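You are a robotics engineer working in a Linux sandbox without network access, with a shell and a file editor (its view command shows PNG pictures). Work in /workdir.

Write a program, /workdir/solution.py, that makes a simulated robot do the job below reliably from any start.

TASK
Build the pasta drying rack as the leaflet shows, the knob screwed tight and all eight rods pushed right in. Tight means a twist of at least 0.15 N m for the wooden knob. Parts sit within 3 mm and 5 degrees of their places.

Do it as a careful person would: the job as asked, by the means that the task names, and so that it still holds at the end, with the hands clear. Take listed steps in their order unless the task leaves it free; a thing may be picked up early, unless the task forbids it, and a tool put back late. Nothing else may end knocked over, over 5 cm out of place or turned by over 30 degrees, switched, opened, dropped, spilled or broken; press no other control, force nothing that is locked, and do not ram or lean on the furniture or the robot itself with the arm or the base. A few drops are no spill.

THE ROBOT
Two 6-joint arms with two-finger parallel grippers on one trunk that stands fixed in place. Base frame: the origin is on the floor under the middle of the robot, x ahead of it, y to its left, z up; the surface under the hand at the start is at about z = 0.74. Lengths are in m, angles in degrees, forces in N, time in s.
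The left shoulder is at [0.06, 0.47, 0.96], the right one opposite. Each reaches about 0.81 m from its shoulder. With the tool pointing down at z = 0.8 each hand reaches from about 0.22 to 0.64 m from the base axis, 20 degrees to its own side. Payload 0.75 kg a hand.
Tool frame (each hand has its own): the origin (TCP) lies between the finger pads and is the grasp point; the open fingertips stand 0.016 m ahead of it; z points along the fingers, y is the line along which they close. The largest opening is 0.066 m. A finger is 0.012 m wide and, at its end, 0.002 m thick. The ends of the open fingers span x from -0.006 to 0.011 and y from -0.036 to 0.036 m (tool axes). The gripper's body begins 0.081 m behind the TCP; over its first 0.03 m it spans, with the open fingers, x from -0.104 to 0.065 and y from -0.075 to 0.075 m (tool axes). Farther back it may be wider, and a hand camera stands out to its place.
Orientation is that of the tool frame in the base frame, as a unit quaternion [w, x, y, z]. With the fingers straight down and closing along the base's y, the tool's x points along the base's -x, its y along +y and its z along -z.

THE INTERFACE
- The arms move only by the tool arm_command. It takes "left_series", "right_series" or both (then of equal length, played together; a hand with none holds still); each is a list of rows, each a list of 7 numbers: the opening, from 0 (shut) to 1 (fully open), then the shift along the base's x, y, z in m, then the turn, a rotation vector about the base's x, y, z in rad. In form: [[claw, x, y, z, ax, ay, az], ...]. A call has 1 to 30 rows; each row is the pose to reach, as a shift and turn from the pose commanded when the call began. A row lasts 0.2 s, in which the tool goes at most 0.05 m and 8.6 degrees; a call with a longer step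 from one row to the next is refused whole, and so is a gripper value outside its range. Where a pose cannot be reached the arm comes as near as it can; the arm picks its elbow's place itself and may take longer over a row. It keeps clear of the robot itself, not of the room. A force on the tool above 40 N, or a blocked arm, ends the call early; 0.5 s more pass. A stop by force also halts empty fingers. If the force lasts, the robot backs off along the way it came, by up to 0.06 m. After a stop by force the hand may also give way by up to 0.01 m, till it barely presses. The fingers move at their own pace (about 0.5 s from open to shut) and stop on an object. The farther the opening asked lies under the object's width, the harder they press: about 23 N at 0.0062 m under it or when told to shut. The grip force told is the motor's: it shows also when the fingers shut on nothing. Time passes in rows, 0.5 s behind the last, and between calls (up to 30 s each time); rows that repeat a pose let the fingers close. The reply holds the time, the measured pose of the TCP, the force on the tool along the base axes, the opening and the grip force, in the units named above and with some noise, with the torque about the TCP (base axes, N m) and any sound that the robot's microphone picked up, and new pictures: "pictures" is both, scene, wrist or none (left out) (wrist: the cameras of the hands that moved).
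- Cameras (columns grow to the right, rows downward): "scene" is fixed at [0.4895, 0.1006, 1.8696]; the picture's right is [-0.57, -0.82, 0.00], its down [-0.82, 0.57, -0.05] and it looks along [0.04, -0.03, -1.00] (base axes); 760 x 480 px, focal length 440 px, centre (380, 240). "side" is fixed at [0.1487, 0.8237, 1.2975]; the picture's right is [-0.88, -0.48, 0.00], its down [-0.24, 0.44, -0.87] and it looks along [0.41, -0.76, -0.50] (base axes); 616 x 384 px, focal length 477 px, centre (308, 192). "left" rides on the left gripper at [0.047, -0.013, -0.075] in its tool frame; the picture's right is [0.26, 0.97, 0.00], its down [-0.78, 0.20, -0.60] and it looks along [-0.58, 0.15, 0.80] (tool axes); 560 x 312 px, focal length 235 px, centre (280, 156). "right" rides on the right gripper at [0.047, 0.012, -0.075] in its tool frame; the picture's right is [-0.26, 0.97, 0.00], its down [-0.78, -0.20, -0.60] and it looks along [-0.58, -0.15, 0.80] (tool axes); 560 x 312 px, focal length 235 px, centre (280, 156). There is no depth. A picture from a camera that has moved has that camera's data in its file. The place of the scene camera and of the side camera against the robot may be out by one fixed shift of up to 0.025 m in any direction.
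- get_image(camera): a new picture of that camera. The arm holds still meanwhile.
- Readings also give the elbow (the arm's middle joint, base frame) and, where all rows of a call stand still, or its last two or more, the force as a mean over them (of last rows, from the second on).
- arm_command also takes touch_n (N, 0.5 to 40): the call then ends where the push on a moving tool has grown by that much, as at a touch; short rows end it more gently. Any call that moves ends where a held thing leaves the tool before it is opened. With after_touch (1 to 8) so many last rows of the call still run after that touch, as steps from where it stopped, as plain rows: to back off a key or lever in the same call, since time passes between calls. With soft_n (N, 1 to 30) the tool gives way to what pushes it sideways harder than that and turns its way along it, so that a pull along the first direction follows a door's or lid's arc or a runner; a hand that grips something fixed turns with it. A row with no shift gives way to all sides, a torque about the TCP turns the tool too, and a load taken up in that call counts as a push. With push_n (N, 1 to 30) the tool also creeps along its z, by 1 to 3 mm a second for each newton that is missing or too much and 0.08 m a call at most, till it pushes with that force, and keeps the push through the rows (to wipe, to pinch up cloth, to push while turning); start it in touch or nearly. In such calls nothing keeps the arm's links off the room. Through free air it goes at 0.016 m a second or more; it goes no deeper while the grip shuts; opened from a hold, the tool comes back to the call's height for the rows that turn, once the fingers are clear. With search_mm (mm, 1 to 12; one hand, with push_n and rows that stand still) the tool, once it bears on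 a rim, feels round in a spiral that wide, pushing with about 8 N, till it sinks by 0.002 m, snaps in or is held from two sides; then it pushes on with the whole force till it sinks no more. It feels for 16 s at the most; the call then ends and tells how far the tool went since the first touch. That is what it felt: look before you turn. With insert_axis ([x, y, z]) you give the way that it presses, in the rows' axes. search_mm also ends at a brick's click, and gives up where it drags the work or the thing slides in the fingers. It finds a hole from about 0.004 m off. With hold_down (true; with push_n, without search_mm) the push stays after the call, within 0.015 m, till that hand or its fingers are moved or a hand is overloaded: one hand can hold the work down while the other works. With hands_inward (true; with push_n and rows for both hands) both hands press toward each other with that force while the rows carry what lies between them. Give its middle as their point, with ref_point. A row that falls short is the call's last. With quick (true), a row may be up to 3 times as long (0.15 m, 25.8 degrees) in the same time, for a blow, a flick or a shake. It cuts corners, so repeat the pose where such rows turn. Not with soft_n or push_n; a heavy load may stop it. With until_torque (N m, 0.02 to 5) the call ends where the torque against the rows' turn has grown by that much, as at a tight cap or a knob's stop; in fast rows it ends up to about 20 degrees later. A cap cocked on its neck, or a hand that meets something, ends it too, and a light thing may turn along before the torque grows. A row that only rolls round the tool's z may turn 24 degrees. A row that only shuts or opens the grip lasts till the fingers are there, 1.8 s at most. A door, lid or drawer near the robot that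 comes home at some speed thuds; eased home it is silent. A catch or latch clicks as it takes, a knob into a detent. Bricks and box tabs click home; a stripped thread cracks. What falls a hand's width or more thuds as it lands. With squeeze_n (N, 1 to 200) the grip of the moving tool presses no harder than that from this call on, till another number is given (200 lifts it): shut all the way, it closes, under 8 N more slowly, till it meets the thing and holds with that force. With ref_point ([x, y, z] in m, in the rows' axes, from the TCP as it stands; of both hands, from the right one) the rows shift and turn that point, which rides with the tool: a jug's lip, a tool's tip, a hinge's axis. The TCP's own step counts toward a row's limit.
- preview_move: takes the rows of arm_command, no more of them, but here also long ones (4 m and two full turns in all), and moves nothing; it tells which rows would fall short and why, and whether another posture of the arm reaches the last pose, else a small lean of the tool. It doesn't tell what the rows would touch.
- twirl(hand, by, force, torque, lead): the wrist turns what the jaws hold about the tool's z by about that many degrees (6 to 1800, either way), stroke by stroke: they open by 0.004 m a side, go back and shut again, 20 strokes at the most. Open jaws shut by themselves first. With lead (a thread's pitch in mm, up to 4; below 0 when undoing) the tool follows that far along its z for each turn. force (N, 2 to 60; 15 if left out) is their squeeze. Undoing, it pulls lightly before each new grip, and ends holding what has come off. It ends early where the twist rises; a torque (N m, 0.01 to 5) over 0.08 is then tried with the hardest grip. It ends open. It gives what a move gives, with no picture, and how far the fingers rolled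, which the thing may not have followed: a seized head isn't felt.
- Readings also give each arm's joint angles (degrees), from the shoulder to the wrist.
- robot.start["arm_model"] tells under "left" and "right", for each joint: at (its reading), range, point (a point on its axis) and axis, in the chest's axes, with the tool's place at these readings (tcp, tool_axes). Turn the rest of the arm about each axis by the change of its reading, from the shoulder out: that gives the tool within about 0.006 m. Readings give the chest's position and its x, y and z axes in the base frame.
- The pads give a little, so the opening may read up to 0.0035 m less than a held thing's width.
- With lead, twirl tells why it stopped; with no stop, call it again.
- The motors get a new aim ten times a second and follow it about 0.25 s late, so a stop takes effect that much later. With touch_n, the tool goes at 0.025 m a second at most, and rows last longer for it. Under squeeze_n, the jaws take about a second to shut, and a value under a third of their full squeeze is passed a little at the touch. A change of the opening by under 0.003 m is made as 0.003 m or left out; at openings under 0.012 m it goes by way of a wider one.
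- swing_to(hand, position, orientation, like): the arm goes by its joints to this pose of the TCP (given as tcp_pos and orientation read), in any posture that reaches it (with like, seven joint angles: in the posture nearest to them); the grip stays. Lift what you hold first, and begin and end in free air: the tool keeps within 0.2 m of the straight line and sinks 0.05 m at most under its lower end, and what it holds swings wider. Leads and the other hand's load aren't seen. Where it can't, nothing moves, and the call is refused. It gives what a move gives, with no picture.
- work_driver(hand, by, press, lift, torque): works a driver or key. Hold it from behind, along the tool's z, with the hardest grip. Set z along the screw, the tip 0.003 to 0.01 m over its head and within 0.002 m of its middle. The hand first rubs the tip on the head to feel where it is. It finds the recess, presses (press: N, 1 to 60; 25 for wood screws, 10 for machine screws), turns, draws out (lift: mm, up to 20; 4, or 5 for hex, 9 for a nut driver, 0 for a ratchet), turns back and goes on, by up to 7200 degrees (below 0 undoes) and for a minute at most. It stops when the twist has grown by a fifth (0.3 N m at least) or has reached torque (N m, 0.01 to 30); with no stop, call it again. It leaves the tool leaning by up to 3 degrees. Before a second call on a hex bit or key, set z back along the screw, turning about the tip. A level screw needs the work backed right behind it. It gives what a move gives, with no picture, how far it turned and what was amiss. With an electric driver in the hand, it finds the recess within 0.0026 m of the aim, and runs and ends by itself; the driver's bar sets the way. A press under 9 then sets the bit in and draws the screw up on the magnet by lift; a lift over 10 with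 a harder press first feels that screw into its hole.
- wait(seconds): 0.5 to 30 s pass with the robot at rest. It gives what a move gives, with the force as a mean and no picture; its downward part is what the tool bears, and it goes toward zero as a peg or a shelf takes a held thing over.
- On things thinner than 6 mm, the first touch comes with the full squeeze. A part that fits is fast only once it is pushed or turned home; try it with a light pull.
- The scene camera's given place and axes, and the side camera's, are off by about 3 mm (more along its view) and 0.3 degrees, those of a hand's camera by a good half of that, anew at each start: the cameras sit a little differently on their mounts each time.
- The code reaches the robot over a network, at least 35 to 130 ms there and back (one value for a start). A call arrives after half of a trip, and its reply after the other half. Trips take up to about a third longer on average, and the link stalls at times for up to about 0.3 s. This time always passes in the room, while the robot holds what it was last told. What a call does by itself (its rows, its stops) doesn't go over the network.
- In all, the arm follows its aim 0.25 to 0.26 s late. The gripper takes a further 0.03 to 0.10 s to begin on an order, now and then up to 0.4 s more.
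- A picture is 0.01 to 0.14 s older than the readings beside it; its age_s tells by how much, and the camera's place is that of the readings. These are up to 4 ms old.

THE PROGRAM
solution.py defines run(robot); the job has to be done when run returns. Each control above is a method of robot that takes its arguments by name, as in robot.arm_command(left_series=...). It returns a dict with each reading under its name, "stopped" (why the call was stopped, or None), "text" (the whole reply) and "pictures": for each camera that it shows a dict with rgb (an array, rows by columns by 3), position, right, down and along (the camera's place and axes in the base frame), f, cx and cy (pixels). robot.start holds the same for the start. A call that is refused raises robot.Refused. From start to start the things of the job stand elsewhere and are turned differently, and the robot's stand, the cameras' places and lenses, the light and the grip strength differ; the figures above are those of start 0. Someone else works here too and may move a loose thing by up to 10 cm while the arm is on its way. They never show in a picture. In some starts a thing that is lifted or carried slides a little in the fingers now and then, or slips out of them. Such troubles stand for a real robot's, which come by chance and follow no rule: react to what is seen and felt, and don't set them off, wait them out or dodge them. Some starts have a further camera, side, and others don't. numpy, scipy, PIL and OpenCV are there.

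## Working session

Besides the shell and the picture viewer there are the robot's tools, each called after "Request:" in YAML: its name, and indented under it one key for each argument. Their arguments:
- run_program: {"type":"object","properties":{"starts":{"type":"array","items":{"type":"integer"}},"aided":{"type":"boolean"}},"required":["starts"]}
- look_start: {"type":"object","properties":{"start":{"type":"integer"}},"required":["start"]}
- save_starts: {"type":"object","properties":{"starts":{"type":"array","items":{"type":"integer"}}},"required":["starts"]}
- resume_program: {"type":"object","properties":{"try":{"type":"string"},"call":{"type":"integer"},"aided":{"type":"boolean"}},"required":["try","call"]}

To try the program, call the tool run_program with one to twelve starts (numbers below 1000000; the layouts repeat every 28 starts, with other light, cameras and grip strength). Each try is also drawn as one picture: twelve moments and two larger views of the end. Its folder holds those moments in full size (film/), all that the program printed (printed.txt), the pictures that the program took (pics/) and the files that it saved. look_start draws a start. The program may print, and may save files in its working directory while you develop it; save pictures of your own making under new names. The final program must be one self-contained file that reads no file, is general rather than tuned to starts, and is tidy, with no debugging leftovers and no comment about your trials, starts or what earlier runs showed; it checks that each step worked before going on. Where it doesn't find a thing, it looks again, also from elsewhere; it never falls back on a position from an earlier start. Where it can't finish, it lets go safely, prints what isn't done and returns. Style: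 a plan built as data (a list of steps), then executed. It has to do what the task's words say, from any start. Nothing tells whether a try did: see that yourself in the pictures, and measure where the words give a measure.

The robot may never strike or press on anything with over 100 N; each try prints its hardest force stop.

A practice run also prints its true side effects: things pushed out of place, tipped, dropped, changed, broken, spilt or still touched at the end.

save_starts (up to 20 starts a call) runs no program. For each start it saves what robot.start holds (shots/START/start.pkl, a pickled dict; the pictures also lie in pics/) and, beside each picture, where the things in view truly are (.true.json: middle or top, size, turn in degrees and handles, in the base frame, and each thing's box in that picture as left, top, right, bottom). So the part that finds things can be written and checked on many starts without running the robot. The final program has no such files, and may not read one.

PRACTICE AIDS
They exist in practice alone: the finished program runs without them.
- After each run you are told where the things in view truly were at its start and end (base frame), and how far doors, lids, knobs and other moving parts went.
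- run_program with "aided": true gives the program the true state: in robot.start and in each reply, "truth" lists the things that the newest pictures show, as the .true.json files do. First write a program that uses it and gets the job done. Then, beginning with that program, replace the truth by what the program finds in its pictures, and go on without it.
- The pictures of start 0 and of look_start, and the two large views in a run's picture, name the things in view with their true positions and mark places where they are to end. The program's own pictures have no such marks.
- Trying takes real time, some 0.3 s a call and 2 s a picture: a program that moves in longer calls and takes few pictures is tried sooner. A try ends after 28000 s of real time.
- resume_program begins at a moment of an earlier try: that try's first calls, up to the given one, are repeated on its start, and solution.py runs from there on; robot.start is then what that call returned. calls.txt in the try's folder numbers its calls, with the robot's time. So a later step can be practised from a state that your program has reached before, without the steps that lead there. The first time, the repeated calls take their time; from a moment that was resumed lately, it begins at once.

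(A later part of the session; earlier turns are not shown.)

```bash
cd /workdir; cat dev/src/65_join.py
```

```text
# ---------------------------------------------------------------- taking things and putting them together

ALIGNED = 0.0008
SEATED = 0.0015


class Hands:
    """Picking, putting down and joining, each under the cameras' eyes."""

    def __init__(self, world):
        self.world, self.planner = world, Planner(world)

    def holds(self, arm, thing):
        return abs(arm.opening - WIDTHS[thing.kind] + 0.001) < 0.004

    def take(self, arm, thing, grasp):
        """Closes the fingers on the thing."""
        world = self.world
        arm.set_opening(open_for(thing))
        if not world.space(arm, [thing]).rate(pick_tools(thing, grasp), 0):
            world.park(world.other(arm))
        beside = [rod for rod in world.all("rod") if thing.kind == "rod" and rod is not thing and not rod.missing
                  and rod.carrier is thing.carrier and norm(rod.pose.p - thing.pose.p) < 0.15]
        for back in (STAND_OFF, 0.028, 0):
            rated = world.space(arm, [thing]).rate(pick_tools(thing, grasp), -0.003)
            if not rated:
                raise Trouble(f"the fingers have no room at the {thing.name}")
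            if back == STAND_OFF:
                world.travel(arm, rated[1][0])
            else:
                arm.settle(before(thing, thing.pose @ grasp, back), 0.003 if back else 0.0013, tries=2 if back else 3)
            if not world.see([world.look(arm.name)], [thing], beside, (1.5, 4) if back else (0.7,)) and back == STAND_OFF:
                thing.missing = thing.carrier is None
                raise Trouble(f"the {thing.name} is not where it was")
        if abs(arm.pose.local((thing.pose @ grasp).p)[1]) > 0.0018:
            arm.settle(thing.pose @ grasp, 0.0013, tries=2)
        arm.set_opening(0)
        note("closed", thing.name, round(arm.opening * 1e3, 1), arm.read("gripper_force"), arm.pose.local((thing.pose @ grasp).p) * 1e3, truth_of(world, thing.name))
        if not self.holds(arm, thing):
            arm.set_opening(open_for(thing))
            raise Trouble(f"the fingers did not close on the {thing.name}")
        thing.hand_over(arm)
        thing.place = squared(thing.kind, thing.place)

    def pick(self, arm, thing, grasp):
        self.take(arm, thing, grasp)
        arm.glide(arm.target.shifted(0.05 * UP), 0.006)
        self.world.see([self.world.look(arm.name)], [thing])

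    def let_go(self, arm, thing, carrier=None, seat=None):
        arm.set_opening(open_for(thing))
        thing.hand_over(carrier, seat)
        arm.glide(backed(arm.target, 0.042), 0.008)

    def put_down(self, arm, thing, near, shunned=(), suits=lambda place: True):
        """Sets the held thing on a free place of the table."""
        world, grasp, table = self.world, thing.place.inv(), Thing("foot", Pose())
        space = world.space(arm, [thing], open_for(thing), other_at=[])
        for place in self.planner.free_places(thing, near, shunned)[:150]:
            seats = [Pose(place.p, rz(angle * DEG) @ place.R) for angle in range(0, 360, 45) if thing.kind not in ("post", "rod") or angle == 0]
            joint = Joint(table, [seat @ flip for seat in seats for flip in symmetries(thing.kind)], place.p, -UP, 0.01)
            seated = self.planner.seat(space, joint, grasp, 6, 0.0005)
            if seated and suits(seated[1]):
                world.travel(arm, seated[2][0])
                arm.glide(joint.tool(seated[1], grasp, 0.002), 0.005)
                arm.press(arm.target, -3 * UP)
                self.let_go(arm, thing)
                thing.place, thing.tumbled = seated[1], thing.kind in ("post", "rod")
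                return
        raise Trouble(f"there is no place to put the {thing.name} down")

    def drag(self, thing, points, arm, first):
        """Slides a thing through the points, with the shut fingertips in its hole."""
        world, (_, down, pull) = self.world, HOOKING[thing.kind]
        world.park(world.other(arm))
        arm.set_opening(FULL_OPENING)
        world.travel(arm, first)
        if not world.see([world.look(arm.name)], [thing], wides=(2, 5)) or level_distance(thing.pose.p, points[0]) > 0.015:
            thing.missing = True
            raise Trouble(f"the {thing.name} is not where it was")
        arm.set_opening(0)
        tool = hook_tool(arm, thing, thing.pose.p) or hook_tool(arm, thing, points[0])
        arm.settle(tool.shifted(0.018 * UP), 0.001, -UP)
        arm.press(tool)
        try:
            arm.press(tool, -down * UP)
            for last, point in zip(points, points[1:]):
                arm.press(hook_tool(arm, thing, point), pull * unit(point - last) - down * UP, 0.005)
                note("dragged", point, (arm.pose.p - arm.target.p) * 1e3, truth_of(world, thing.name))
        finally:
            thing.place = Pose(arm.pose((0, 0, 0.019)) * (1, 1, 0) + thing.pose.p[2] * UP, thing.pose.R)
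            arm.press(arm.pose)
            arm.glide(before(thing, arm.pose, 0.07))
            arm.set_opening(FULL_OPENING)
        thing.missing = not world.see([world.look(arm.name)], [thing], wides=(5, 15))
        if thing.missing:
            raise Trouble(f"the {thing.name} did not come along")

    def draw_near(self, thing):
        """Slides a hub that is too far off to be gripped to where it can be."""
        world, planner, pose = self.world, self.planner, thing.pose
        others = stacked([box for other in world.things.values() if other is not thing for box in placed(other.pose, other.shape.bulk)])
        room = min(0.018, gaps_between(stacked(placed(pose, thing.shape.bulk)), others).min() - 0.003)
        for length, angle, arm in itertools.product((0.06, 0.09, 0.13), (0, 20, -20, 40, -40, 60, -60), world.arms.values()):
            way = rz(angle * DEG) @ unit((arm.chain.shoulder - pose.p) * (1, 1, 0))
            points = np.linspace(pose.p, pose.p + length * way, 4)
            swept = stacked([box for point in points[1:] for box in placed(Pose(point, pose.R), thing.shape.bulk)])
            how = gaps_between(swept, others).min() > room and planner.drag(thing, points)
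            if how and planner.grasp_at(thing, Pose(points[-1], pose.R), None, [arm], 3.0):
                return self.drag(thing, points, *how)
        raise Trouble(f"the {thing.name} is out of reach")

    def shift(self, thing, near, shunned=(), suits=lambda place: True):
        """Moves a loose thing to another place on the table."""
        choice = self.planner.grasp(thing, None, self.world.arms.values())
        if choice:
            self.pick(choice[1], thing, choice[2])
            self.put_down(choice[1], thing, near, shunned, suits)
        elif thing.kind in HOOKING:
            self.draw_near(thing)
        else:
            raise Trouble(f"the {thing.name} is out of reach")

    def watch(self, arm, thing, joint, wides=(1.0, 4.0)):
        """Updates the thing and its joint from both hands' cameras; gives the views if both were seen."""
        world = self.world
        for _ in range(2):
            views = [world.look(each.name) for each in (arm, world.other(arm))]
            if world.see(views, [thing, joint.witnesses[0]], joint.witnesses[1:], wides):
                return views
        return []

    def post_watcher(self, arm, joint, shown, other_at):
        """Sends the other hand to where it sees the joint and the (shape, pose, spot) while the arm takes these postures."""
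        world, watcher, witness = self.world, self.world.other(arm), joint.witnesses[0]
        watcher.set_opening(FULL_OPENING)
        q = self.planner.vantage(watcher, joint, [shown, (witness.shape, witness.pose, joint.opening)], other_at + [arm.aim])
        world.park(watcher) if q is None else world.travel(watcher, q)

    def present(self, arm, thing, joint):
        """Brings the held thing near its joint, and the other hand to watch; gives its seat."""
        world, grasp = self.world, thing.place.inv()
        seated = self.planner.seat(world.space(arm, [thing], open_for(thing), other_at=[]), joint, grasp, least=-0.003)
        if not seated:
            self.put_down(arm, thing, thing.pose.p)
            raise Trouble(f"the {thing.name} has to be held in another way")
        _, seat, chain = seated
        near = joint.tool(seat, grasp, joint.depth + 0.004)
        self.post_watcher(arm, joint, (thing.shape, near @ thing.place, joint.opening), [arm.solve(near), *chain])
        world.travel(arm, chain[0])
        return seat

    def align(self, arm, thing, joint, seat, lift):
        """Brings the held thing's tip to just before the mouth; gives the joint as it will lie under the push."""
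        for look in range(4):
            if not self.watch(arm, thing, joint, (1, 4, 9)):
                raise Trouble(f"the {thing.name} and its place are not both to be seen")
            course = joint.course(lift)
            short, aside, slant = course.misfit(thing, seat)
            note("misfit", round((short - course.depth) * 1e3, 1), round(aside * 1e3, 1), round(slant / DEG, 1))
            if short < course.depth + 0.008 and aside < ALIGNED * (1 + look / 4) and slant < 1.2 * DEG:
                break
            gap = 0.004 if aside < 0.009 and slant < 6 * DEG else 0.02
            arm.settle(course.tool(seat, thing.place.inv(), course.depth + gap), ALIGNED, course.inward, thing.place(joint.tip(seat)), 3)
        return course

    def lower(self, arm, thing, joint, seat):
        """Lowers the thing a little way in, feeling round if it bears on the rim; tells whether it went in."""
        reach = min(joint.depth, 0.008)
        aim = joint.tool(seat, thing.place.inv(), joint.depth - reach)
        arm.press(aim, pace=0.002)
        for step in range(1, 7):
            short, aside, slant = joint.misfit(thing, seat)
            note("enter", step, True, round((short - joint.depth) * 1e3, 1), round(aside * 1e3, 1), round(slant / DEG, 1), truth_of(self.world, thing.name))
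            if short < joint.depth - reach / 2 and aside < 0.004:
                return True
            if aside > 0.003:
                break
            side = 0.001 * (step > 1) * rz(step * 2.4)[:, 0]
            arm.press(aim.swung(joint.opening, (2, -2, 0)[step % 3] * DEG * UP).shifted(side), -3 * UP, 0.002)
        return False

    def press_down(self, arm, thing, joint, seat):
        """Pushes the entered thing down to the end of its way."""
        home = joint.tool(seat, thing.place.inv())
        arm.press(home)
        for force, twist in ((5, 0), (9, 1.5), (13, -1.5)):
            arm.press(home.swung(joint.opening, twist * DEG * UP), -force * UP)
            note("pushed", force, np.array(joint.misfit(thing, seat)) * (1e3, 1e3, 1 / DEG), truth_of(self.world, thing.name))
            if joint.misfit(thing, seat)[0] < SEATED or thing.kind == "knob":
                break
        arm.press(arm.pose)

    def feed(self, arm, rod, joint, seat, course):
        """Pushes the rod's tip past the mouth, never so far that the foot tips much; tells whether it went in."""
        rod.entered, short, aside = True, joint.depth - 0.005, np.zeros(3)
        for step in range(3):
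            arm.press(course.tool(seat, rod.place.inv(), short).shifted(aside), pace=0.002)
            if not self.watch(arm, rod, joint, (2.0, 4.0)):
                break
            miss = rod.pose(joint.tip(seat)) - joint.opening
            note("enter", step, True, round(-miss @ joint.inward * 1e3, 1), round(norm(np.cross(miss, joint.inward)) * 1e3, 1), round(miss[2] * 1e3, 1), round(joint.beyond(course) * 1e3, 1), truth_of(self.world, rod.name), truth_of(self.world, "post"))
            if norm(np.cross(miss, joint.inward)) > 0.003:
                break
            if miss @ joint.inward > 0.0035:
                return True
            aside = aside - miss + joint.inward * (miss @ joint.inward)
            short -= np.clip(0.004 - joint.beyond(course), 0, 0.004)
        return False

    def push_in(self, arm, rod, joint, seat, course, upright):
        """Pushes the entered rod to the bottom of its hole, then lets the post come back to the hub's upright pose."""
        rod.entered, beyond, across = True, 0.002, np.cross(UP, course.inward)
        for pitch in (0, 1.5, -1.5, 0):
            arm.press(course.tool(seat, rod.place.inv(), -beyond).swung(course.carrier.pose(joint.mouth), pitch * DEG * across), pace=0.002)
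            self.watch(arm, rod, joint, (2.0, 4.0))
            note("pushed", np.array(joint.misfit(rod, seat)) * (1e3, 1e3, 1 / DEG), round(joint.beyond(course) * 1e3, 1), truth_of(self.world, rod.name), truth_of(self.world, "post"))
            if joint.misfit(rod, seat)[0] < 0.0008 and joint.beyond(course) > -0.001:
                break
            beyond += np.clip(0.002 - joint.beyond(course), 0, 0.004)
        hub = upright.towards(course.carrier.pose, 0.45)
        arm.press((hub @ seat @ rod.place.inv()).swung(hub(joint.mouth), -DEG * across), pace=0.0015)

    def release(self, arm, thing, joint, seat):
        """Lets go of the joined thing; from a rod the hand draws back to where its camera sees both ends."""
        self.let_go(arm, thing, joint.carrier, seat)
        thing.place = seat
        outward = arm.target.shifted(-0.04 * joint.inward)
        if joint.level and self.world.space(arm).rate([outward], 0.008):
            arm.glide(outward)

    def insert(self, arm, thing, joint):
        seat = self.present(arm, thing, joint)
        for lift in (0.0005, 0.0015, -0.0005, 0.0005):
            course, upright = self.align(arm, thing, joint, seat, lift), joint.carrier.pose
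            inside = False
            with contextlib.suppress(Trouble):
                inside = self.feed(arm, thing, joint, seat, course) if joint.level else self.lower(arm, thing, joint, seat)
                if inside:
                    self.push_in(arm, thing, joint, seat, course, upright) if joint.level else self.press_down(arm, thing, joint, seat)
            if inside or not self.holds(arm, thing):
                return self.release(arm, thing, joint, seat)
            arm.press(arm.target.shifted((course.misfit(thing, seat)[0] - course.depth - 0.018) * course.inward))
            thing.entered = False
        raise Trouble(f"the {thing.name} does not go in")

    def measure(self, thing, joint, arm):
        """Looks at a joined thing from where the hands are, and from elsewhere if need be; tells whether it is there, and clearly so."""
        world, views = self.world, []
        for watcher in [None] + sorted(world.arms.values(), key=lambda each: norm(each.chain.shoulder - thing.pose.p)):
            if watcher:
                arm = world.other(watcher)
                world.park(arm)
                spot = thing.pose.p - joint.inward * ROD_LENGTH / 2 if joint.level else joint.opening
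                self.post_watcher(arm, joint, (thing.shape, thing.pose, spot), [arm.aim])
            new = [world.look(each.name) for each in ([watcher] if watcher else [arm, world.other(arm)])]
            if world.see(views + new, [thing, joint.witnesses[0]], joint.witnesses[1:], (2.0, 6.0)):
                views += new
                if not joint.level or world.gauge(views, thing):
                    return True, True
        return bool(views), False

    def reseat(self, thing, joint):
        """Takes hold of a joined thing again and pushes it home."""
        choice = self.planner.grasp(thing, None, self.world.arms.values())
        if not choice:
            raise Trouble(f"the {thing.name} cannot be reached to push it home")
        (_, arm, grasp), seat = choice, thing.seat
        chain = self.world.space(arm, [thing], open_for(thing), other_at=[]).rate(pick_tools(thing, grasp))[1]
        self.post_watcher(arm, joint, (thing.shape, thing.pose, joint.opening), chain[::-1])
        self.take(arm, thing, grasp)
        try:
            self.push_in(arm, thing, joint, seat, joint.course(), joint.carrier.pose) if joint.level else self.press_down(arm, thing, joint, seat)
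        finally:
            self.release(arm, thing, joint, seat)
        return arm

    def confirm(self, thing, joint, arm):
        """Makes sure that the joined thing is there and home; tells whether it had to be pushed again."""
        for pushes in range(3):
            there, clear = self.measure(thing, joint, arm)
            if not there:
                thing.hand_over(None)
                thing.missing = True
                raise Trouble(f"the {thing.name} is not in its place")
            note("shortfall", thing.name, np.array(joint.misfit(thing, thing.seat)) * (1e3, 1e3, 1 / DEG), clear, truth_of(self.world, thing.name), truth_of(self.world, joint.carrier.name))
            allowed = 0.004 if thing.kind == "knob" else SEATED + 0.0005 * pushes
            if (clear or pushes) and joint.misfit(thing, thing.seat)[0] < allowed:
                return pushes > 0
            arm = self.reseat(thing, joint)
        raise Trouble(f"the {thing.name} does not go right home")

    def fetch(self, things, joint, arms):
        """Picks up one of the things in a grasp that suits the joint, after moving it to a better place if need be."""
        planner = self.planner
        for _ in range(3):
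            for thing, tried in itertools.product(things, (arms, self.world.arms.values())):
                choice = planner.grasp(thing, joint, tried, 12.0)
                if choice:
                    note("fetch", thing.name, round(float(choice[0]), 1), choice[1].name, choice[2].p * 1e3, round(180 - (thing.pose @ choice[2]).lean / DEG))
                    self.pick(choice[1], thing, choice[2])
                    return thing
            thing = things[planner.random.integers(min(len(things), 2))]
            note("shift", thing.name)
            self.shift(thing, joint.carrier.pose.p * (1, 0.5, 0) + (0.12, 0, TABLE),
                       suits=lambda place: planner.grasp_at(thing, place, joint, arms, 12.0))
        raise Trouble(f"the {thing.name} cannot be held in a way that suits its place")

    def join(self, things, joint, arms):
        """Puts one of the things into the joint, or goes on with one that is held or there; tells whether it was touched."""
        thing = next((thing for thing in things if thing.carrier is not None), None) or self.fetch(things, joint, arms)
        arm = thing.arm
        if arm:
            checkpoint(self.world, thing.name + " picked")
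            self.insert(arm, thing, joint)
        return self.confirm(thing, joint, arm or self.world.nearest_arm(thing.pose.p)) or bool(arm)
```

```bash
cd /workdir; cat dev/src/70_rack.py dev/src/90_run.py
```

```text
# ---------------------------------------------------------------- the steps of the job

KNOB_REACH = 0.492
KNOB_LOOSE, KNOB_TIGHT = 0.246, 0.239
LEVELS = {"pale hub": POST_SHOULDER, "spacer": POST_SHOULDER + HUB_HEIGHT, "dark hub": POST_SHOULDER + HUB_HEIGHT + SPACER_HEIGHT}
TWIST_SOUGHT, TWIST_ENOUGH = 0.28, 0.21
HUBS = ("pale hub", "dark hub")
SMALL_PARTS = ("pale hub", "dark hub", "spacer", "knob")


def symmetries(kind):
    """The poses, in its own axes, in which a part takes up the same room."""
    turns = [Pose(R=rz(angle * DEG)) for angle in range(0, 360, 30 if kind in ("rod", "knob") else 90)]
    if kind in ("post", "knob"):
        return turns
    flip = Pose((0, 0, 2 * GRIP_POINTS[kind][0] * (kind != "rod")), rx(np.pi))
    return turns + [each @ flip for each in turns]


class Rack:
    """What it takes to build the rack."""

    def __init__(self, world):
        self.world, self.hands, self.lookout = world, Hands(world), Lookout(world)

    def survey(self):
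        self.lookout.survey()

    def drags(self):
        """Ways (cost, points, small parts in the way, boxes swept) for the foot to come within the knob's reach."""
        world, foot = self.world, self.world.things["foot"]
        others = [thing for thing in world.things.values() if thing is not foot]
        boxes = [(thing, at, half) for thing in others for at, half in placed(thing.pose, thing.shape.bulk)]
        owners, boxes = np.array([box[0].name for box in boxes]), stacked([box[1:] for box in boxes])
        small, overhang = np.isin(owners, SMALL_PARTS), FOOT_HALF * np.abs(foot.pose.R[0, :2]).sum()
        for arm, radius, angle in itertools.product(world.arms.values(), (0.475, 0.45), range(36, 70, 3)):
            goal = arm.chain.shoulder * (1, 1, 0) + radius * rz(-np.sign(arm.chain.shoulder[1]) * angle * DEG)[:, 0] + TABLE * UP
            if goal[0] - overhang < 0.215:
                continue
            cost = ((level_distance(goal, world.other(arm).chain.shoulder) - 0.58) / 0.05) ** 2
            cost += sum((max(0, 0.3 - level_distance(goal, thing.pose.p)) / 0.06) ** 2 for thing in others if thing.kind in ("rest", "holder"))
            crowding = {thing.name for thing in others if thing.name in SMALL_PARTS and level_distance(goal, thing.pose.p) < 0.15}
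            aside = np.cross(UP, unit(goal - foot.pose.p))
            for bend, share in [(0, 0.5), *itertools.product((-0.1, -0.05, 0.05, 0.1), (0.15, 0.5, 0.85))]:
                corners = [foot.pose.p, foot.pose.p + share * (goal - foot.pose.p) + bend * aside, goal]
                points = np.vstack([np.linspace(a, b, 9)[1:] for a, b in zip(corners, corners[1:])])
                swept = [box for point in points for box in placed(Pose(point, foot.pose.R), foot.shape.bulk)]
                gaps = gaps_between(boxes, stacked(swept))
                now = gaps_between(boxes, stacked(placed(foot.pose, foot.shape.bulk)))
                close = gaps < np.minimum(0.022, now - 0.003)
                if not (close & ~small).any():
                    blockers = [thing for thing in others if thing.name in crowding | set(owners[close])]
                    yield cost + 5 * len(blockers) + 15 * abs(bend) + 3 * norm(goal - foot.pose.p), [corners[0], *points[3::4]], blockers, swept

    def bring_foot(self):
        """Slides the foot to where a hand can turn the knob from straight above."""
        world, foot, planner = self.world, self.world.things["foot"], self.hands.planner
        for _ in range(8):
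            self.lookout.review()
            if level_distance(foot.pose.p, world.nearest_arm(foot.pose.p).chain.shoulder) < KNOB_REACH:
                return
            for _, points, blockers, swept in sorted(self.drags(), key=lambda drag: drag[0] + planner.chance()):
                how = planner.drag(foot, points, blockers)
                if how:
                    break
            else:
                raise Trouble("the foot has no way to come within reach")
            note("drag", how[0].name, np.array(points)[:, :2].round(3).tolist(), [b.name for b in blockers])
            if blockers:
                self.hands.shift(blockers[0], blockers[0].pose.p, [(at, half + 0.02) for at, half in swept])
            else:
                self.hands.drag(foot, points, *how)
            for arm in world.arms.values():
                world.park(arm)
        raise Trouble("the foot does not come within reach")

    def joint(self, name):
        """Where the named part goes."""
        things = self.world.things
        post, stack = things["post"], [things[part] for part in reversed(LEVELS) if things[part].seat is not None]
        if name == "post":
            seats = [Pose((0, 0, FOOT_HEIGHT)) @ each for each in symmetries(name)]
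            return Joint(things["foot"], seats, (0, 0, FOOT_HEIGHT), -UP, TENON_LENGTH)
        if name == "knob":
            seats = [Pose((0, 0, KNOB_LOOSE)) @ each for each in symmetries(name)]
            return Joint(post, seats, (0, 0, STUD_TOP), -UP, STUD_TOP - KNOB_LOOSE, 10 * DEG, stack)
        seats = [Pose((0, 0, LEVELS[name]), rz(45 * DEG * (name == "dark hub"))) @ each for each in symmetries(name)]
        return Joint(post, seats, (0, 0, NECK_TOP), -UP, NECK_TOP - LEVELS[name], 40 * DEG,
                     [post] + [thing for thing in stack if thing.name != name])

    def fit_part(self, name):
        if self.world.things[name].carrier is None:
            self.lookout.review()
        self.hands.join([self.world.things[name]], self.joint(name), self.world.arms.values())

    def twist(self, arm):
        return abs(arm.read("moment")[2])

    def stroke(self, arm, end, snug):
        """Turns the held knob towards the wrist's end angle; gives the twists felt in small steps once it is snug."""
        twists, way = [], np.sign(end - arm.aim[5])
        while (end - arm.aim[5]) * way > 5 * DEG:
            if snug:
                arm.roll(arm.aim[5] + way * 4 * DEG, 4 * DEG)
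                twists.append(self.twist(arm))
                if max(twists) > TWIST_SOUGHT or len(twists) > 7 and min(twists[-6:]) > 0.14:
                    break
                snug = len(twists) < 6 or max(twists[-6:]) > 0.14
            else:
                stopped = arm.roll(arm.aim[5] + way * min(50 * DEG, (end - arm.aim[5]) * way), 8 * DEG, until_torque=0.1)
                snug = stopped or self.twist(arm) > 0.15
                note("turn", round(arm.aim[5] / DEG), stopped, self.twist(arm))
        return twists

    def tighten_knob(self):
        world, knob, joint = self.world, self.world.things["knob"], self.joint("knob")
        if knob.carrier is not joint.carrier:
            self.fit_part("knob")
        arm = world.nearest_arm(knob.pose.p)
        begin, end = arm.zero[5] + np.array([-150, 150]) * DEG * arm.chain.sense

        def grip(height=0.0):
            """The wrist wound back, with the fingers round the knob's rim."""
            point = joint.carrier.pose((0, 0, knob.place.p[2] + 0.029 + height))
            q = arm.solve(Pose(point, tool_axes(heading(point - arm.chain.shoulder), 0)))
            return np.r_[q[:5], begin]

        arm.set_opening(0.048)
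        self.hands.post_watcher(arm, joint, (knob.shape, knob.pose, joint.opening), [grip(), grip(0.03), np.r_[grip()[:5], 0], np.r_[grip()[:5], np.pi / 2]])
        world.travel(arm, grip(0.03))
        twists = []
        for stroke in range(16):
            if not self.hands.watch(arm, knob, joint, (1, 3)) and stroke == 0:
                raise Trouble("the knob is not to be seen on the post")
            arm.settle(arm.tool(grip()), 0.0012, tries=3)
            arm.set_opening(0)
            try:
                if not self.hands.holds(arm, knob):
                    raise Trouble("the fingers did not close on the knob")
                arm.press(arm.target, -2.5 * UP * (knob.place.p[2] > KNOB_LOOSE - 0.002))
                twists = self.stroke(arm, end, bool(twists) and twists[-1] > 0.14)
            finally:
                arm.set_opening(0.048)
            note("stroke", stroke, round(knob.place.p[2] * 1e3, 1), twists, truth_of(world, "knob"), truth_of(world, "foot"))
            knob.seat = Pose((0, 0, max(KNOB_TIGHT, knob.seat.p[2] - 0.0008)), knob.seat.R)
            arm.glide(arm.target.shifted(0.02 * UP))
            if max(twists, default=0) > TWIST_SOUGHT or len(twists) > 7 and np.median(twists[-4:]) > TWIST_ENOUGH:
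                self.hands.watch(arm, knob, joint, (1, 3))
                note("tight", knob.place.p * 1e3)
                if knob.place.p[2] > KNOB_TIGHT + 0.0028:
                    raise Trouble("the knob has seized before it is down")
                return
            arm.roll(begin, 20 * DEG)
        raise Trouble("the knob does not come tight")

    def rod_joint(self, hub, hole):
        mouth = rod_hole(hole)
        seats = [mouth @ Pose((0, 0, ROD_LENGTH / 2 - ROD_DEPTH)) @ each for each in symmetries("rod")]
        witnesses = [hub] + [self.world.things[name] for name in LEVELS if name != hub.name]
        return Joint(hub, seats, mouth.p, -mouth.R[:, 2], ROD_DEPTH, None, witnesses)

    def rod_in(self, hub, hole):
        return next((rod for rod in self.world.all("rod") if rod.carrier is hub
                     and unit(rod.seat.p[:2]) @ rod_hole(hole).R[:2, 2] > 0.9), None)

    def fit_rod(self, name, number):
        """Fills one hole of the hub; the two holes to the left are the left hand's, the others the right's."""
        world, hub = self.world, self.world.things[name]
        if hub.order is None:
            hub.order = sorted(range(4), key=lambda hole: -(hub.pose @ rod_hole(hole)).p[1])
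        rank = (0, 3, 1, 2)[number]
        hole, arm = hub.order[rank], world.arms[HANDS[rank // 2]]
        spare = [rod for rod in world.all("rod") if rod.seat is None and not rod.missing]
        spare.sort(key=lambda rod: (world.nearest_arm(rod.pose.p) is not arm, norm(rod.pose.p - hub.pose.p)))
        rod = self.rod_in(hub, hole)
        return self.hands.join([rod] if rod else spare, self.rod_joint(hub, hole), [arm])

    def inspect(self):
        """Measures every rod again, until none has had to be touched."""
        for _ in range(3):
            if not any([self.fit_rod(hub, number) for number in (0, 2, 1, 3) for hub in HUBS]):
                break

    def recover(self):
        """After a mishap: frees the hands from whatever they are at, and finds what was dropped or moved."""
        world = self.world
        for arm in world.arms.values():
            arm.rest()
            for thing in world.held(arm):
                if not self.hands.holds(arm, thing):
                    thing.hand_over(None)
                    thing.missing = True
            if not world.held(arm):
                arm.set_opening(max(arm.opening, 0.03))
            space = world.space(arm)
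            for step in (-0.05 * arm.target.R[:, 2], 0.05 * UP) if space.gap(arm.aim) < 0.01 else ():
                q = arm.posture(arm.target.shifted(step))
                if q is not None and space.gap(q) > space.gap(arm.aim) and np.abs(q - arm.aim).max() < 0.6:
                    arm.glide(arm.tool(q), 0.006)
                    break
        for arm in world.arms.values():
            world.park(arm)
        self.lookout.review()

    def withdraw(self):
        """Puts down whatever is still held, and takes the hands clear."""
        for arm in self.world.arms.values():
            with contextlib.suppress(Trouble):
                for thing in self.world.held(arm):
                    self.hands.put_down(arm, thing, thing.pose.p)
            with contextlib.suppress(Trouble):
                self.world.park(arm)


# ---------------------------------------------------------------- the plan

PLAN = [
    ("find the parts", Rack.survey),
    ("bring the foot within reach", Rack.bring_foot),
    ("stand the post in the foot", Rack.fit_part, "post"),
    ("slide the pale hub onto the post", Rack.fit_part, "pale hub"),
    ("slide the spacer onto the post", Rack.fit_part, "spacer"),
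    ("slide the dark hub onto the post", Rack.fit_part, "dark hub"),
    ("set the knob on the post", Rack.fit_part, "knob"),
    ("screw the knob tight", Rack.tighten_knob),
    *[(f"push rod {number + 1} into the {hub}", Rack.fit_rod, hub, number)
      for hub in HUBS for number in range(4)],
    ("check the rods", Rack.inspect),
]
ATTEMPTS = 7


def carry_out(rack, action, *arguments):
    """Does one step, with new attempts after mishaps; gives the last trouble if none of them worked."""
    trouble = None
    for attempt in range(ATTEMPTS):
        rack.hands.planner.whim = min(attempt, 3.0)
        try:
            if trouble and action is not Rack.survey:
                rack.recover()
            action(rack, *arguments)
            return None
        except Trouble as error:
            note("TROUBLE", error)
            trouble = error
    return trouble


def build(rack, plan):
    for index, (title, *step) in enumerate(plan):
        note("STEP", title, rack.world.link.reading["time_s"], round(time.process_time()))
        trouble = carry_out(rack, *step)
        if trouble:
            print(f"Stopped: {trouble}. Not done: " + "; ".join(title for title, *_ in plan[index:]) + ".")
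            break
        checkpoint(rack.world, title)
    else:
        print("The rack is built.")
    rack.withdraw()


def run(robot):
    build(Rack(World(Link(robot))), PLAN)
```

```bash
cd /workdir; cat dev/src/20_shapes.py dev/src/30_fit.py
```

```text
# ---------------------------------------------------------------- what the parts look like

BEVEL = 0.0002


def placed(pose, boxes):
    return [(pose @ at, half) for at, half in boxes]


class Shape:
    """The edges of a thing and boxes round its bulk, in its own axes."""

    def __init__(self):
        self.edges, self.sharp = np.zeros((0, 4, 3)), np.zeros(0, bool)
        self.solids, self.bulk = [], []

    def line(self, a, b, face, other_face, sharp=True):
        """An edge between two faces; one that is not sharp shows only where it is the outline."""
        self.edges = np.append(self.edges, [[a, b, face, other_face]], 0)
        self.sharp = np.append(self.sharp, sharp)
        return self

    def fill(self, at, half, core=1.0):
        """A box round some of the bulk; its core hides what lies behind it."""
        self.bulk.append((at, np.array(half)))
        self.solids.append((at, np.array(half) * core))
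        return self

    def box(self, hx, hy, low, high, at=Pose()):
        self.fill(at @ Pose((0, 0, (low + high) / 2)), (hx, hy, (high - low) / 2))
        hx, hy = hx - BEVEL, hy - BEVEL
        corners = [(hx, hy), (-hx, hy), (-hx, -hy), (hx, -hy)]
        sides = np.array([EY, -EX, -EY, EX]) @ at.R.T
        up = at.R[:, 2]
        for i, (a, b) in enumerate(zip(corners, corners[1:] + corners[:1])):
            self.line(at((*a, high)), at((*b, high)), sides[i], up)
            self.line(at((*a, low)), at((*a, high)), sides[i], sides[i - 1])
            self.line(at((*a, low)), at((*b, low)), sides[i], -up)
        return self

    def rim(self, at, radius, corners):
        """The mouth of a hole, seen from the side that the z of 'at' points to."""
        angles = (np.arange(corners + 1) + 0.5) * 2 * np.pi / corners
        points = at(np.c_[np.cos(angles), np.sin(angles), 0 * angles] * radius / np.cos(np.pi / corners))
            self.line(a, b, at.R[:, 2], at.R[:, 2])
        return self

    def lathe(self, profile, facets=24):
        """A turned piece, from its radii and heights going up."""
        points = np.array([(0, 0, profile[0][1])] + [(r, 0, z) for r, z in profile] + [(0, 0, profile[-1][1])])
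        normals = unit(np.cross(EY, np.diff(points, axis=0)))
        for angle, i in itertools.product(np.arange(facets) * 2 * np.pi / facets, range(1, len(profile) + 1)):
            here, before, between, after = (rz(angle + step * np.pi / facets) for step in (0, -1, 1, 2))
            self.line(here @ points[i], after @ points[i], between @ normals[i - 1], between @ normals[i],
                      sharp=normals[i - 1] @ normals[i] < 0.7)
            if i < len(profile):
                self.line(here @ points[i], here @ points[i + 1], before @ normals[i], between @ normals[i], sharp=False)
        for ((r, low), (s, high)), angle in itertools.product(zip(profile, profile[1:]), np.arange(3) * np.pi / 3):
            half = np.array([0.87 * min(r, s), 0.5 * min(r, s), (high - low) / 2 + 0.0003])
            self.solids.append((Pose((0, 0, (low + high) / 2), rz(angle)), half))
        radius, low, high = points[:, 0].max(), profile[0][1], profile[-1][1]
        self.bulk.append((Pose((0, 0, (low + high) / 2)), np.array([radius, radius, (high - low) / 2])))
        return self

    def add(self, shape, at):
        self.edges = np.append(self.edges, np.concatenate([at(shape.edges[:, :2]), shape.edges[:, 2:] @ at.R.T], 1), 0)
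        self.sharp = np.append(self.sharp, shape.sharp)
        self.solids += placed(at, shape.solids)
        self.bulk += placed(at, shape.bulk)
        return self

    def outline(self, eye, gap):
        """Points on the edges that face the eye, 'gap' radians apart, their directions, and the points per edge."""
        sight = unit(eye - self.edges[:, 0])
        one, other = (sight * self.edges[:, 2]).sum(1), (sight * self.edges[:, 3]).sum(1)
        a, b = self.edges[np.where(self.sharp, np.maximum(one, other) > 0.04, one * other < 0), :2].transpose(1, 0, 2)
        sight = eye - (a + b) / 2
        counts = np.minimum(np.linalg.norm(np.cross(b - a, sight), axis=1) / (sight ** 2).sum(1) / gap, 60)
        ends = np.cumsum(counts)
        marks = np.arange(0.5, counts.sum())
        edge = np.searchsorted(ends, marks)
        share = (ends[edge] - marks) / counts[edge]
        return b[edge] + (a - b)[edge] * share[:, None], unit(b - a)[edge], np.maximum(counts[edge], 4)


FOOT_HALF, FOOT_HEIGHT, SOCKET_HALF = 0.075, 0.024, 0.0094
POST_HALF, TENON_HALF, TENON_LENGTH, NECK_HALF = 0.012, 0.009, 0.019, 0.007
POST_SHOULDER, NECK_TOP, STUD_TOP, STUD_RADIUS = 0.165, 0.236, 0.251, 0.0024
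HOLDER_HALF, HOLDER_HEIGHT = 0.04, 0.03
HUB_HALF, HUB_HEIGHT, BORE_HALF, ROD_HOLE = 0.03, 0.026, 0.0078, 0.0063
SPACER_HALF, SPACER_HEIGHT = 0.014, 0.022
KNOB_PROFILE = [(0.0102, 0), (0.0102, 0.007), (0.0146, 0.012), (0.0159, 0.017), (0.016, 0.0243), (0.0119, 0.031)]
ROD_RADIUS, ROD_LENGTH, ROD_DEPTH, ROD_REST_HEIGHT, ROD_PITCH = 0.006, 0.17, 0.017, 0.02, 0.04
ROD_END = [(ROD_RADIUS, ROD_LENGTH / 2 - 0.003), (ROD_RADIUS - 0.0015, ROD_LENGTH / 2)]


def bored(half, height, bore_turn=0.0):
    shape = Shape().box(half, half, 0, height)
    shape.rim(Pose((0, 0, height), rz(bore_turn)), BORE_HALF, 4)
    return shape.rim(Pose((0, 0, 0), rz(bore_turn) @ rx(np.pi)), BORE_HALF, 4)


def rod_hole(i):
    """The mouth of a hub's i-th hole, with z pointing out of it."""
    return Pose(R=rz(i * np.pi / 2)) @ Pose((HUB_HALF, 0, HUB_HEIGHT / 2), ry(np.pi / 2))


def hub_shape(bore_turn):
    shape = bored(HUB_HALF, HUB_HEIGHT, bore_turn)
    for i in range(4):
        shape.rim(rod_hole(i), ROD_HOLE, 16)
    return shape


def finger_shape(opening):
    """The finger edges that the hand's own camera sees against the room."""
    shape = Shape()
    lines = np.array([[(5.8, 1.9, 23.2), (12.7, 14.7, -9.2)], [(3.7, 1.65, 20.85), (-1.7, 1.55, 20.55)],
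                      [(-3.4, 1.4, 22.2), (-16.1, 4.7, -14.9)]]) / 1000
    for side, (a, b) in itertools.product((1, -1), lines + opening / 2 * EY):
        shape.line(a * (1, side, 1), b * (1, side, 1), -UP, -UP)
    return shape


FINGER_HULLS = [
    np.array([(7, 0.5, 23), (-5.5, 0.5, 23), (7, 3, 23), (-5.5, 3, 23), (20, 27, -40), (20, 5, -40),
              (-24, 6, -40), (-24, 27, -40), (-34, 6, -70), (-34, 27, -70)]) / 1000,
    np.array([(x, y, z) for x, z in ((20, -36), (24.5, -44), (24.5, -51), (21, -58), (15, -70), (0, -70))
              for y in (6, 28)]) / 1000]

SHAPES = {
    "foot": Shape().box(FOOT_HALF, FOOT_HALF, 0, FOOT_HEIGHT).rim(Pose((0, 0, FOOT_HEIGHT)), SOCKET_HALF, 4),
    "holder": Shape().box(HOLDER_HALF, HOLDER_HALF, 0, HOLDER_HEIGHT),
    "post": Shape().box(TENON_HALF, TENON_HALF, -TENON_LENGTH, 0).box(POST_HALF, POST_HALF, 0, POST_SHOULDER)
                   .box(NECK_HALF, NECK_HALF, POST_SHOULDER, NECK_TOP)
                   .lathe([(STUD_RADIUS, NECK_TOP + 0.002), (STUD_RADIUS, STUD_TOP)], 12),
    "pale hub": hub_shape(0),
    "dark hub": hub_shape(np.pi / 4),
    "spacer": bored(SPACER_HALF, SPACER_HEIGHT),
    "knob": Shape().lathe(KNOB_PROFILE),
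    "rod": Shape().lathe([(r, -z) for r, z in ROD_END[::-1]] + ROD_END),
    "leaflet": Shape().box(0.002, 0.21, 0, 0.32, Pose(R=ry(35 * DEG)))
                      .fill(Pose(R=ry(35 * DEG)) @ Pose((0.025, 0, 0.16)), (0.035, 0.218, 0.17), 0.05),
    "rest": Shape().fill(Pose((0, 0, 0.002)), (0.065, 0.08, 0.002))
                   .fill(Pose((0.06, 0, 0.009)), (0.006, 0.08, 0.009), 0.5)
                   .fill(Pose((-0.06, 0, 0.009)), (0.006, 0.08, 0.009), 0.5),
}
IN_HOLDER = Pose((0, 0, HOLDER_HEIGHT))
ON_REST = [Pose((0, (i - 1.5) * ROD_PITCH, ROD_REST_HEIGHT), ry(np.pi / 2)) for i in range(4)]
SHAPES["post in holder"] = Shape().add(SHAPES["holder"], Pose()).add(SHAPES["post"], IN_HOLDER)
SHAPES["rods on rest"] = functools.reduce(lambda shape, at: shape.add(SHAPES["rod"], at), ON_REST, Shape())


# ---------------------------------------------------------------- fitting shapes to pictures

class Unknown:
    """Numbers to be found, each with the spread that is expected of it."""

    def __init__(self, spread):
        self.spread = np.maximum(np.array(spread, float), 1e-7)
        self.value = np.zeros(len(self.spread))
        self.expected = np.zeros(len(self.spread))
        self.doubt = np.diag(self.spread ** 2)


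def spread(across, along, tip, spin):
    """Spread of a pose: shifts across and along its z in mm, turns across and about its z in degrees."""
    return np.r_[np.array([across, across, along]) / 1000, np.array([tip, tip, spin]) * DEG]


def carried(offset):
    """Turns a small step of a pose into the step of what is fixed to it at this offset."""
    return np.block([[offset.R.T, -offset.R.T @ skew(offset.p)], [np.zeros((3, 3)), offset.R.T]])


class Guess:
    """A pose that depends on unknowns, and on the pose of a parent if it has one."""

    def __init__(self, base, own=None, parent=None, terms=()):
        self.base, self.parent = base, parent
        self.own = None if own is None else Unknown(own)
        self.terms = list(terms) + ([] if own is None else [(self.own, np.eye(6))])

    def relative(self):
        return self.base.nudged(sum((M @ unknown.value for unknown, M in self.terms), np.zeros(6)))

    def pose(self):
        return self.relative() if self.parent is None else self.parent.pose() @ self.relative()

    def dependence(self):
        if self.parent is None:
            return self.terms
        return self.terms + [(unknown, carried(self.relative()) @ M) for unknown, M in self.parent.dependence()]


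def hidden(eye, points, solids):
    """Which points lie behind or in one of the boxes."""
    blocked = np.zeros(len(points), bool)
    for at, half in solids:
        start, way = at.local(eye), (points - eye) @ at.R
        way = np.where(np.abs(way) < 1e-9, 1e-9, way)
        near, far = (0.0003 - half - start) / way, (half - 0.0003 - start) / way
        enter, leave = np.minimum(near, far).max(1), np.maximum(near, far).min(1)
        blocked |= (enter < leave) & (enter < 1) & (enter > 0)
    return blocked


class View:
    """One picture and the pose of its camera."""

    def __init__(self, picture, camera):
        self.image = cv2.GaussianBlur(picture["rgb"].astype(np.float32), (0, 0), 0.7)
        self.f = picture["f"]
        self.centre = np.array([picture["cx"], picture["cy"]]) - 0.5
        self.camera = camera
        self.clear = np.zeros(self.image.shape[:2], np.uint8)
        self.clear[3:-3, 3:-3] = 1
        self.solids, self.hands, self.maps = [], {}, {}
        dx, dy = (cv2.Sobel(self.image, cv2.CV_32F, *order, scale=0.125) for order in ((1, 0), (0, 1)))
        self.tensor = [cv2.GaussianBlur((a * b).sum(2), (0, 0), 0.8) for a, b in ((dx, dx), (dx, dy), (dy, dy))]
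        self.grain = max(2.0, 1.3 * float(np.sqrt(np.median(self.tensor[0] + self.tensor[2]))))

    def project(self, points, camera=None):
        seen = (camera or self.camera).local(points)
        return seen[..., :2] / np.maximum(seen[..., 2:], 1e-3) * self.f + self.centre

    def rays(self, pixels):
        pixels = np.atleast_2d(pixels)
        return np.c_[(pixels - self.centre) / self.f, np.ones(len(pixels))] @ self.camera.R.T

    def shows(self, pixels):
        rows, columns = self.clear.shape
        return self.clear[np.clip(pixels[..., 1] + 0.5, 0, rows - 1).astype(int),
                          np.clip(pixels[..., 0] + 0.5, 0, columns - 1).astype(int)] > 0

    def mask_fingers(self, tool, opening):
        covered = np.zeros_like(self.clear)
        for hull, side in itertools.product(FINGER_HULLS, (1, -1)):
            pixels = self.project(tool((hull + opening / 2 * EY) * (1, side, 1)))
            cv2.fillConvexPoly(covered, cv2.convexHull(np.round(pixels).astype(np.int32)), 1)
        self.clear &= 1 - cv2.dilate(covered, np.ones((5, 5), np.uint8))

    def edge_map(self, reach):
        """For eight directions, how near each pixel is to an edge across that direction."""
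        if reach not in self.maps:
            xx, xy, yy = self.tensor
            layers = []
            for angle in np.arange(8) * np.pi / 8:
                lead = np.maximum(np.cos(2 * angle) * (xx - yy) + np.sin(2 * angle) * 2 * xy - 0.6 * (xx + yy), 0) * 2.5
                layer = (lead / (lead + (2 * self.grain) ** 2) * self.clear).astype(np.float32)
                if reach > 1:
                    layer = cv2.dilate(cv2.blur(layer, (3, 3)), np.ones((reach | 1, reach | 1), np.uint8))
                    layer = cv2.GaussianBlur(layer, (0, 0), reach / 2.5)
                layer = np.where(self.clear > 0, layer, 0.6 * layer + 0.15)
                layers.append(layer.astype(np.float16))
            self.maps[reach] = np.array(layers)
        return self.maps[reach]

    def find_edges(self, pixels, normals, reach):
        """How far along each normal the likeliest edge lies, and how clear it is."""
        steps = np.arange(-reach - 1, reach + 1.01, 0.5)
        along = normals[:, ::-1] * (1, -1)
        profile = 0
        for offset in (-1.5, 0, 1.5):
            grid = ((pixels + offset * along)[:, None] + normals[:, None] * steps[:, None]).astype(np.float32)
            profile = profile + cv2.remap(self.image, grid[..., 0], grid[..., 1], cv2.INTER_LINEAR,
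                                          borderMode=cv2.BORDER_REPLICATE) / 3
        slope = np.linalg.norm(profile[:, 2:] - profile[:, :-2], axis=2)
        before, here, after = slope[:, :-2], slope[:, 1:-1], slope[:, 2:]
        clarity = here ** 2 / (here ** 2 + (1.5 * self.grain) ** 2) * ((here >= before) & (here > after))
        k = (clarity * here ** 0.25 * np.exp(-0.5 * (steps[2:-2] / (0.6 * reach)) ** 2)).argmax(1)
        pick = np.arange(len(k)), k
        bend = np.minimum(before[pick] - 2 * here[pick] + after[pick], -1e-6)
        distance = steps[2:-2][k] + np.clip(0.25 * (before[pick] - after[pick]) / bend, -0.5, 0.5)
        return distance, clarity[pick] * self.shows(pixels + normals * distance[:, None])


class Fit:
    """Finds the unknowns for which the shapes' edges lie on the pictures' edges.

    Each sighting is (view, guess of its camera, [(name, shape, guess of its pose), ...]).
    """

    def __init__(self, sightings):
        self.sightings = sightings
        self.slots, size = {}, 0
        for _, camera, bodies in sightings:
            for guess in [camera] + [body[2] for body in bodies]:
                for unknown, _ in guess.dependence():
                    if unknown not in self.slots:
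                        self.slots[unknown] = slice(size, size + len(unknown.spread))
                        size += len(unknown.spread)
        self.spread = np.concatenate([unknown.spread for unknown in self.slots])
        self.random = np.random.default_rng(0)
        self.match, self.seen, self.score = {}, {}, 0.0

    def get(self):
        return np.concatenate([unknown.value - unknown.expected for unknown in self.slots]) / self.spread

    def put(self, x):
        for unknown, slot in self.slots.items():
            unknown.value = unknown.expected + x[slot] * unknown.spread

    def samples(self, view, camera, bodies, gap):
        """Visible edge points: pixels, normals, their change with the unknowns, body names, points per edge."""
        eye = camera.pose()
        poses = [guess.pose() for _, _, guess in bodies]
        solids = view.solids + [(pose @ at, half) for pose, body in zip(poses, bodies) for at, half in body[1].solids]
        found = []
        for (name, shape, guess), pose in zip(bodies, poses):
            local, ways, counts = shape.outline(pose.local(eye.p), gap / view.f)
            points = pose(local)
            keep = (eye.local(points)[:, 2] > 0.015) & view.shows(view.project(points, eye))
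            keep[keep] = ~hidden(eye.p, points[keep], solids)
            local, ways, counts, seen = local[keep], ways[keep], counts[keep], eye.local(points[keep])
            lens = np.zeros((len(seen), 2, 3))
            lens[:, 0, 0] = lens[:, 1, 1] = 1
            lens[:, :, 2] = -seen[:, :2] / seen[:, 2:]
            lens *= view.f / seen[:, 2, None, None]
            moved = lens @ (eye.R.T @ pose.R)
            by_body = np.concatenate([moved, np.cross(local[:, None], moved)], 2)
            by_camera = -np.concatenate([lens, np.cross(seen[:, None], lens)], 2)
            J = np.zeros((len(seen), 2, len(self.spread)))
            for change, source in ((by_body, guess), (by_camera, camera)):
                for unknown, M in source.dependence():
                    J[..., self.slots[unknown]] += change @ (M * unknown.spread)
            normals = unit(np.einsum("nij,nj->ni", moved, ways))[:, ::-1] * (1, -1)
            found.append((view.project(points[keep], eye), normals, J, np.full(len(seen), name), counts))
        return [np.concatenate(column) for column in zip(*found)]

    def refine(self, reaches=(4, 3, 2, 2)):
        x = self.get()
        for reach in reaches:
            rows = []
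            for view, camera, bodies in self.sightings:
                pixels, normals, J, names, counts = self.samples(view, camera, bodies, 3)
                if len(pixels):
                    rows.append((*view.find_edges(pixels, normals, reach), np.einsum("ni,nij->nj", normals, J), names, counts))
            if not rows:
                self.match, self.seen, self.score = {}, {}, -np.inf
                return self
            distance, clarity, J, names, counts = (np.concatenate(column) for column in zip(*rows))
            step, width = np.zeros(len(x)), reach / 3.5
            for _ in range(6):
                weight = clarity ** 2 / (1 + ((distance - J @ step) / width) ** 2) ** 2 / (0.4 * width ** 2 + 0.02 * counts)
                H = J.T @ (J * weight[:, None]) + np.eye(len(x))
                step = np.linalg.solve(H, J.T @ (weight * distance) - x)
            x = x + step
            self.put(x)
        agree = clarity * np.exp(-0.5 * ((distance - J @ step) / 0.7) ** 2)
        self.match = {name: float(agree[names == name].mean()) for name in set(names)}
        self.seen = {name: float(agree[names == name].sum()) for name in set(names)}
        self.score = float((agree - 0.25).sum() - x @ x / 2)
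        doubt = np.linalg.inv(H) * np.outer(self.spread, self.spread)
        for unknown, slot in self.slots.items():
            unknown.doubt = doubt[slot, slot]
        return self

    def candidates(self, count):
        """A few different values of the unknowns that suit the pictures, by a narrowing random search."""
        x0 = self.get()
        parts = [(view, *self.samples(view, camera, bodies, 5)[:3]) for view, camera, bodies in self.sightings]
        parts = [part for part in parts if len(part[1])]
        if not parts:
            return []
        J = np.concatenate([np.einsum("ni,nij->nj", part[2], part[3]) for part in parts])
        gains, axes = np.linalg.eigh(J.T @ J / len(J))
        gains = np.sqrt(np.maximum(gains, 1e-9))
        swarm = self.random.normal(size=(2500, len(x0))) * self.random.uniform(0.3, 1.3, (2500, 1))
        for reach in [r for r in (16, 8, 4) if r < gains[-1]] + [4, 2, 2, 1]:
            score = -(swarm ** 2).sum(1) / 2
            for view, pixels, normals, slope in parts:
                layers = view.edge_map(reach)
                moved = pixels + 0.5 + ((swarm - x0) @ slope.reshape(-1, len(x0)).T).reshape(len(swarm), -1, 2)
                layer = np.round(np.arctan2(normals[:, 1], normals[:, 0]) / (np.pi / 8)).astype(int) % 8
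                score += layers[layer, np.clip(moved[..., 1], 0, layers.shape[1] - 1).astype(int),
                                np.clip(moved[..., 0], 0, layers.shape[2] - 1).astype(int)].sum(1, dtype=np.float32)
            swarm, best = swarm[np.argsort(-score)[:400]], []
            while len(swarm) and len(best) < 24:
                best.append(swarm[0])
                swarm = swarm[np.linalg.norm((swarm - swarm[0]) @ axes * gains, axis=1) > 0.6 * reach + 0.6]
            best = np.array(best)
            jitter = self.random.normal(size=(1200, len(x0))) * np.minimum(0.5, 0.4 * reach / gains) @ axes.T
            swarm = np.vstack([best, best[(len(best) * self.random.random(1200) ** 2).astype(int)] + jitter])
        return list(best[:count])

    def search(self, count=4):
        results = []
        for x in [self.get()] + self.candidates(count):
            self.put(x)
            results.append((self.refine((4, 2.5, 2)).score, self.get()))
        self.put(max(results, key=lambda result: result[0])[1])
        return self.refine((2, 2))
```

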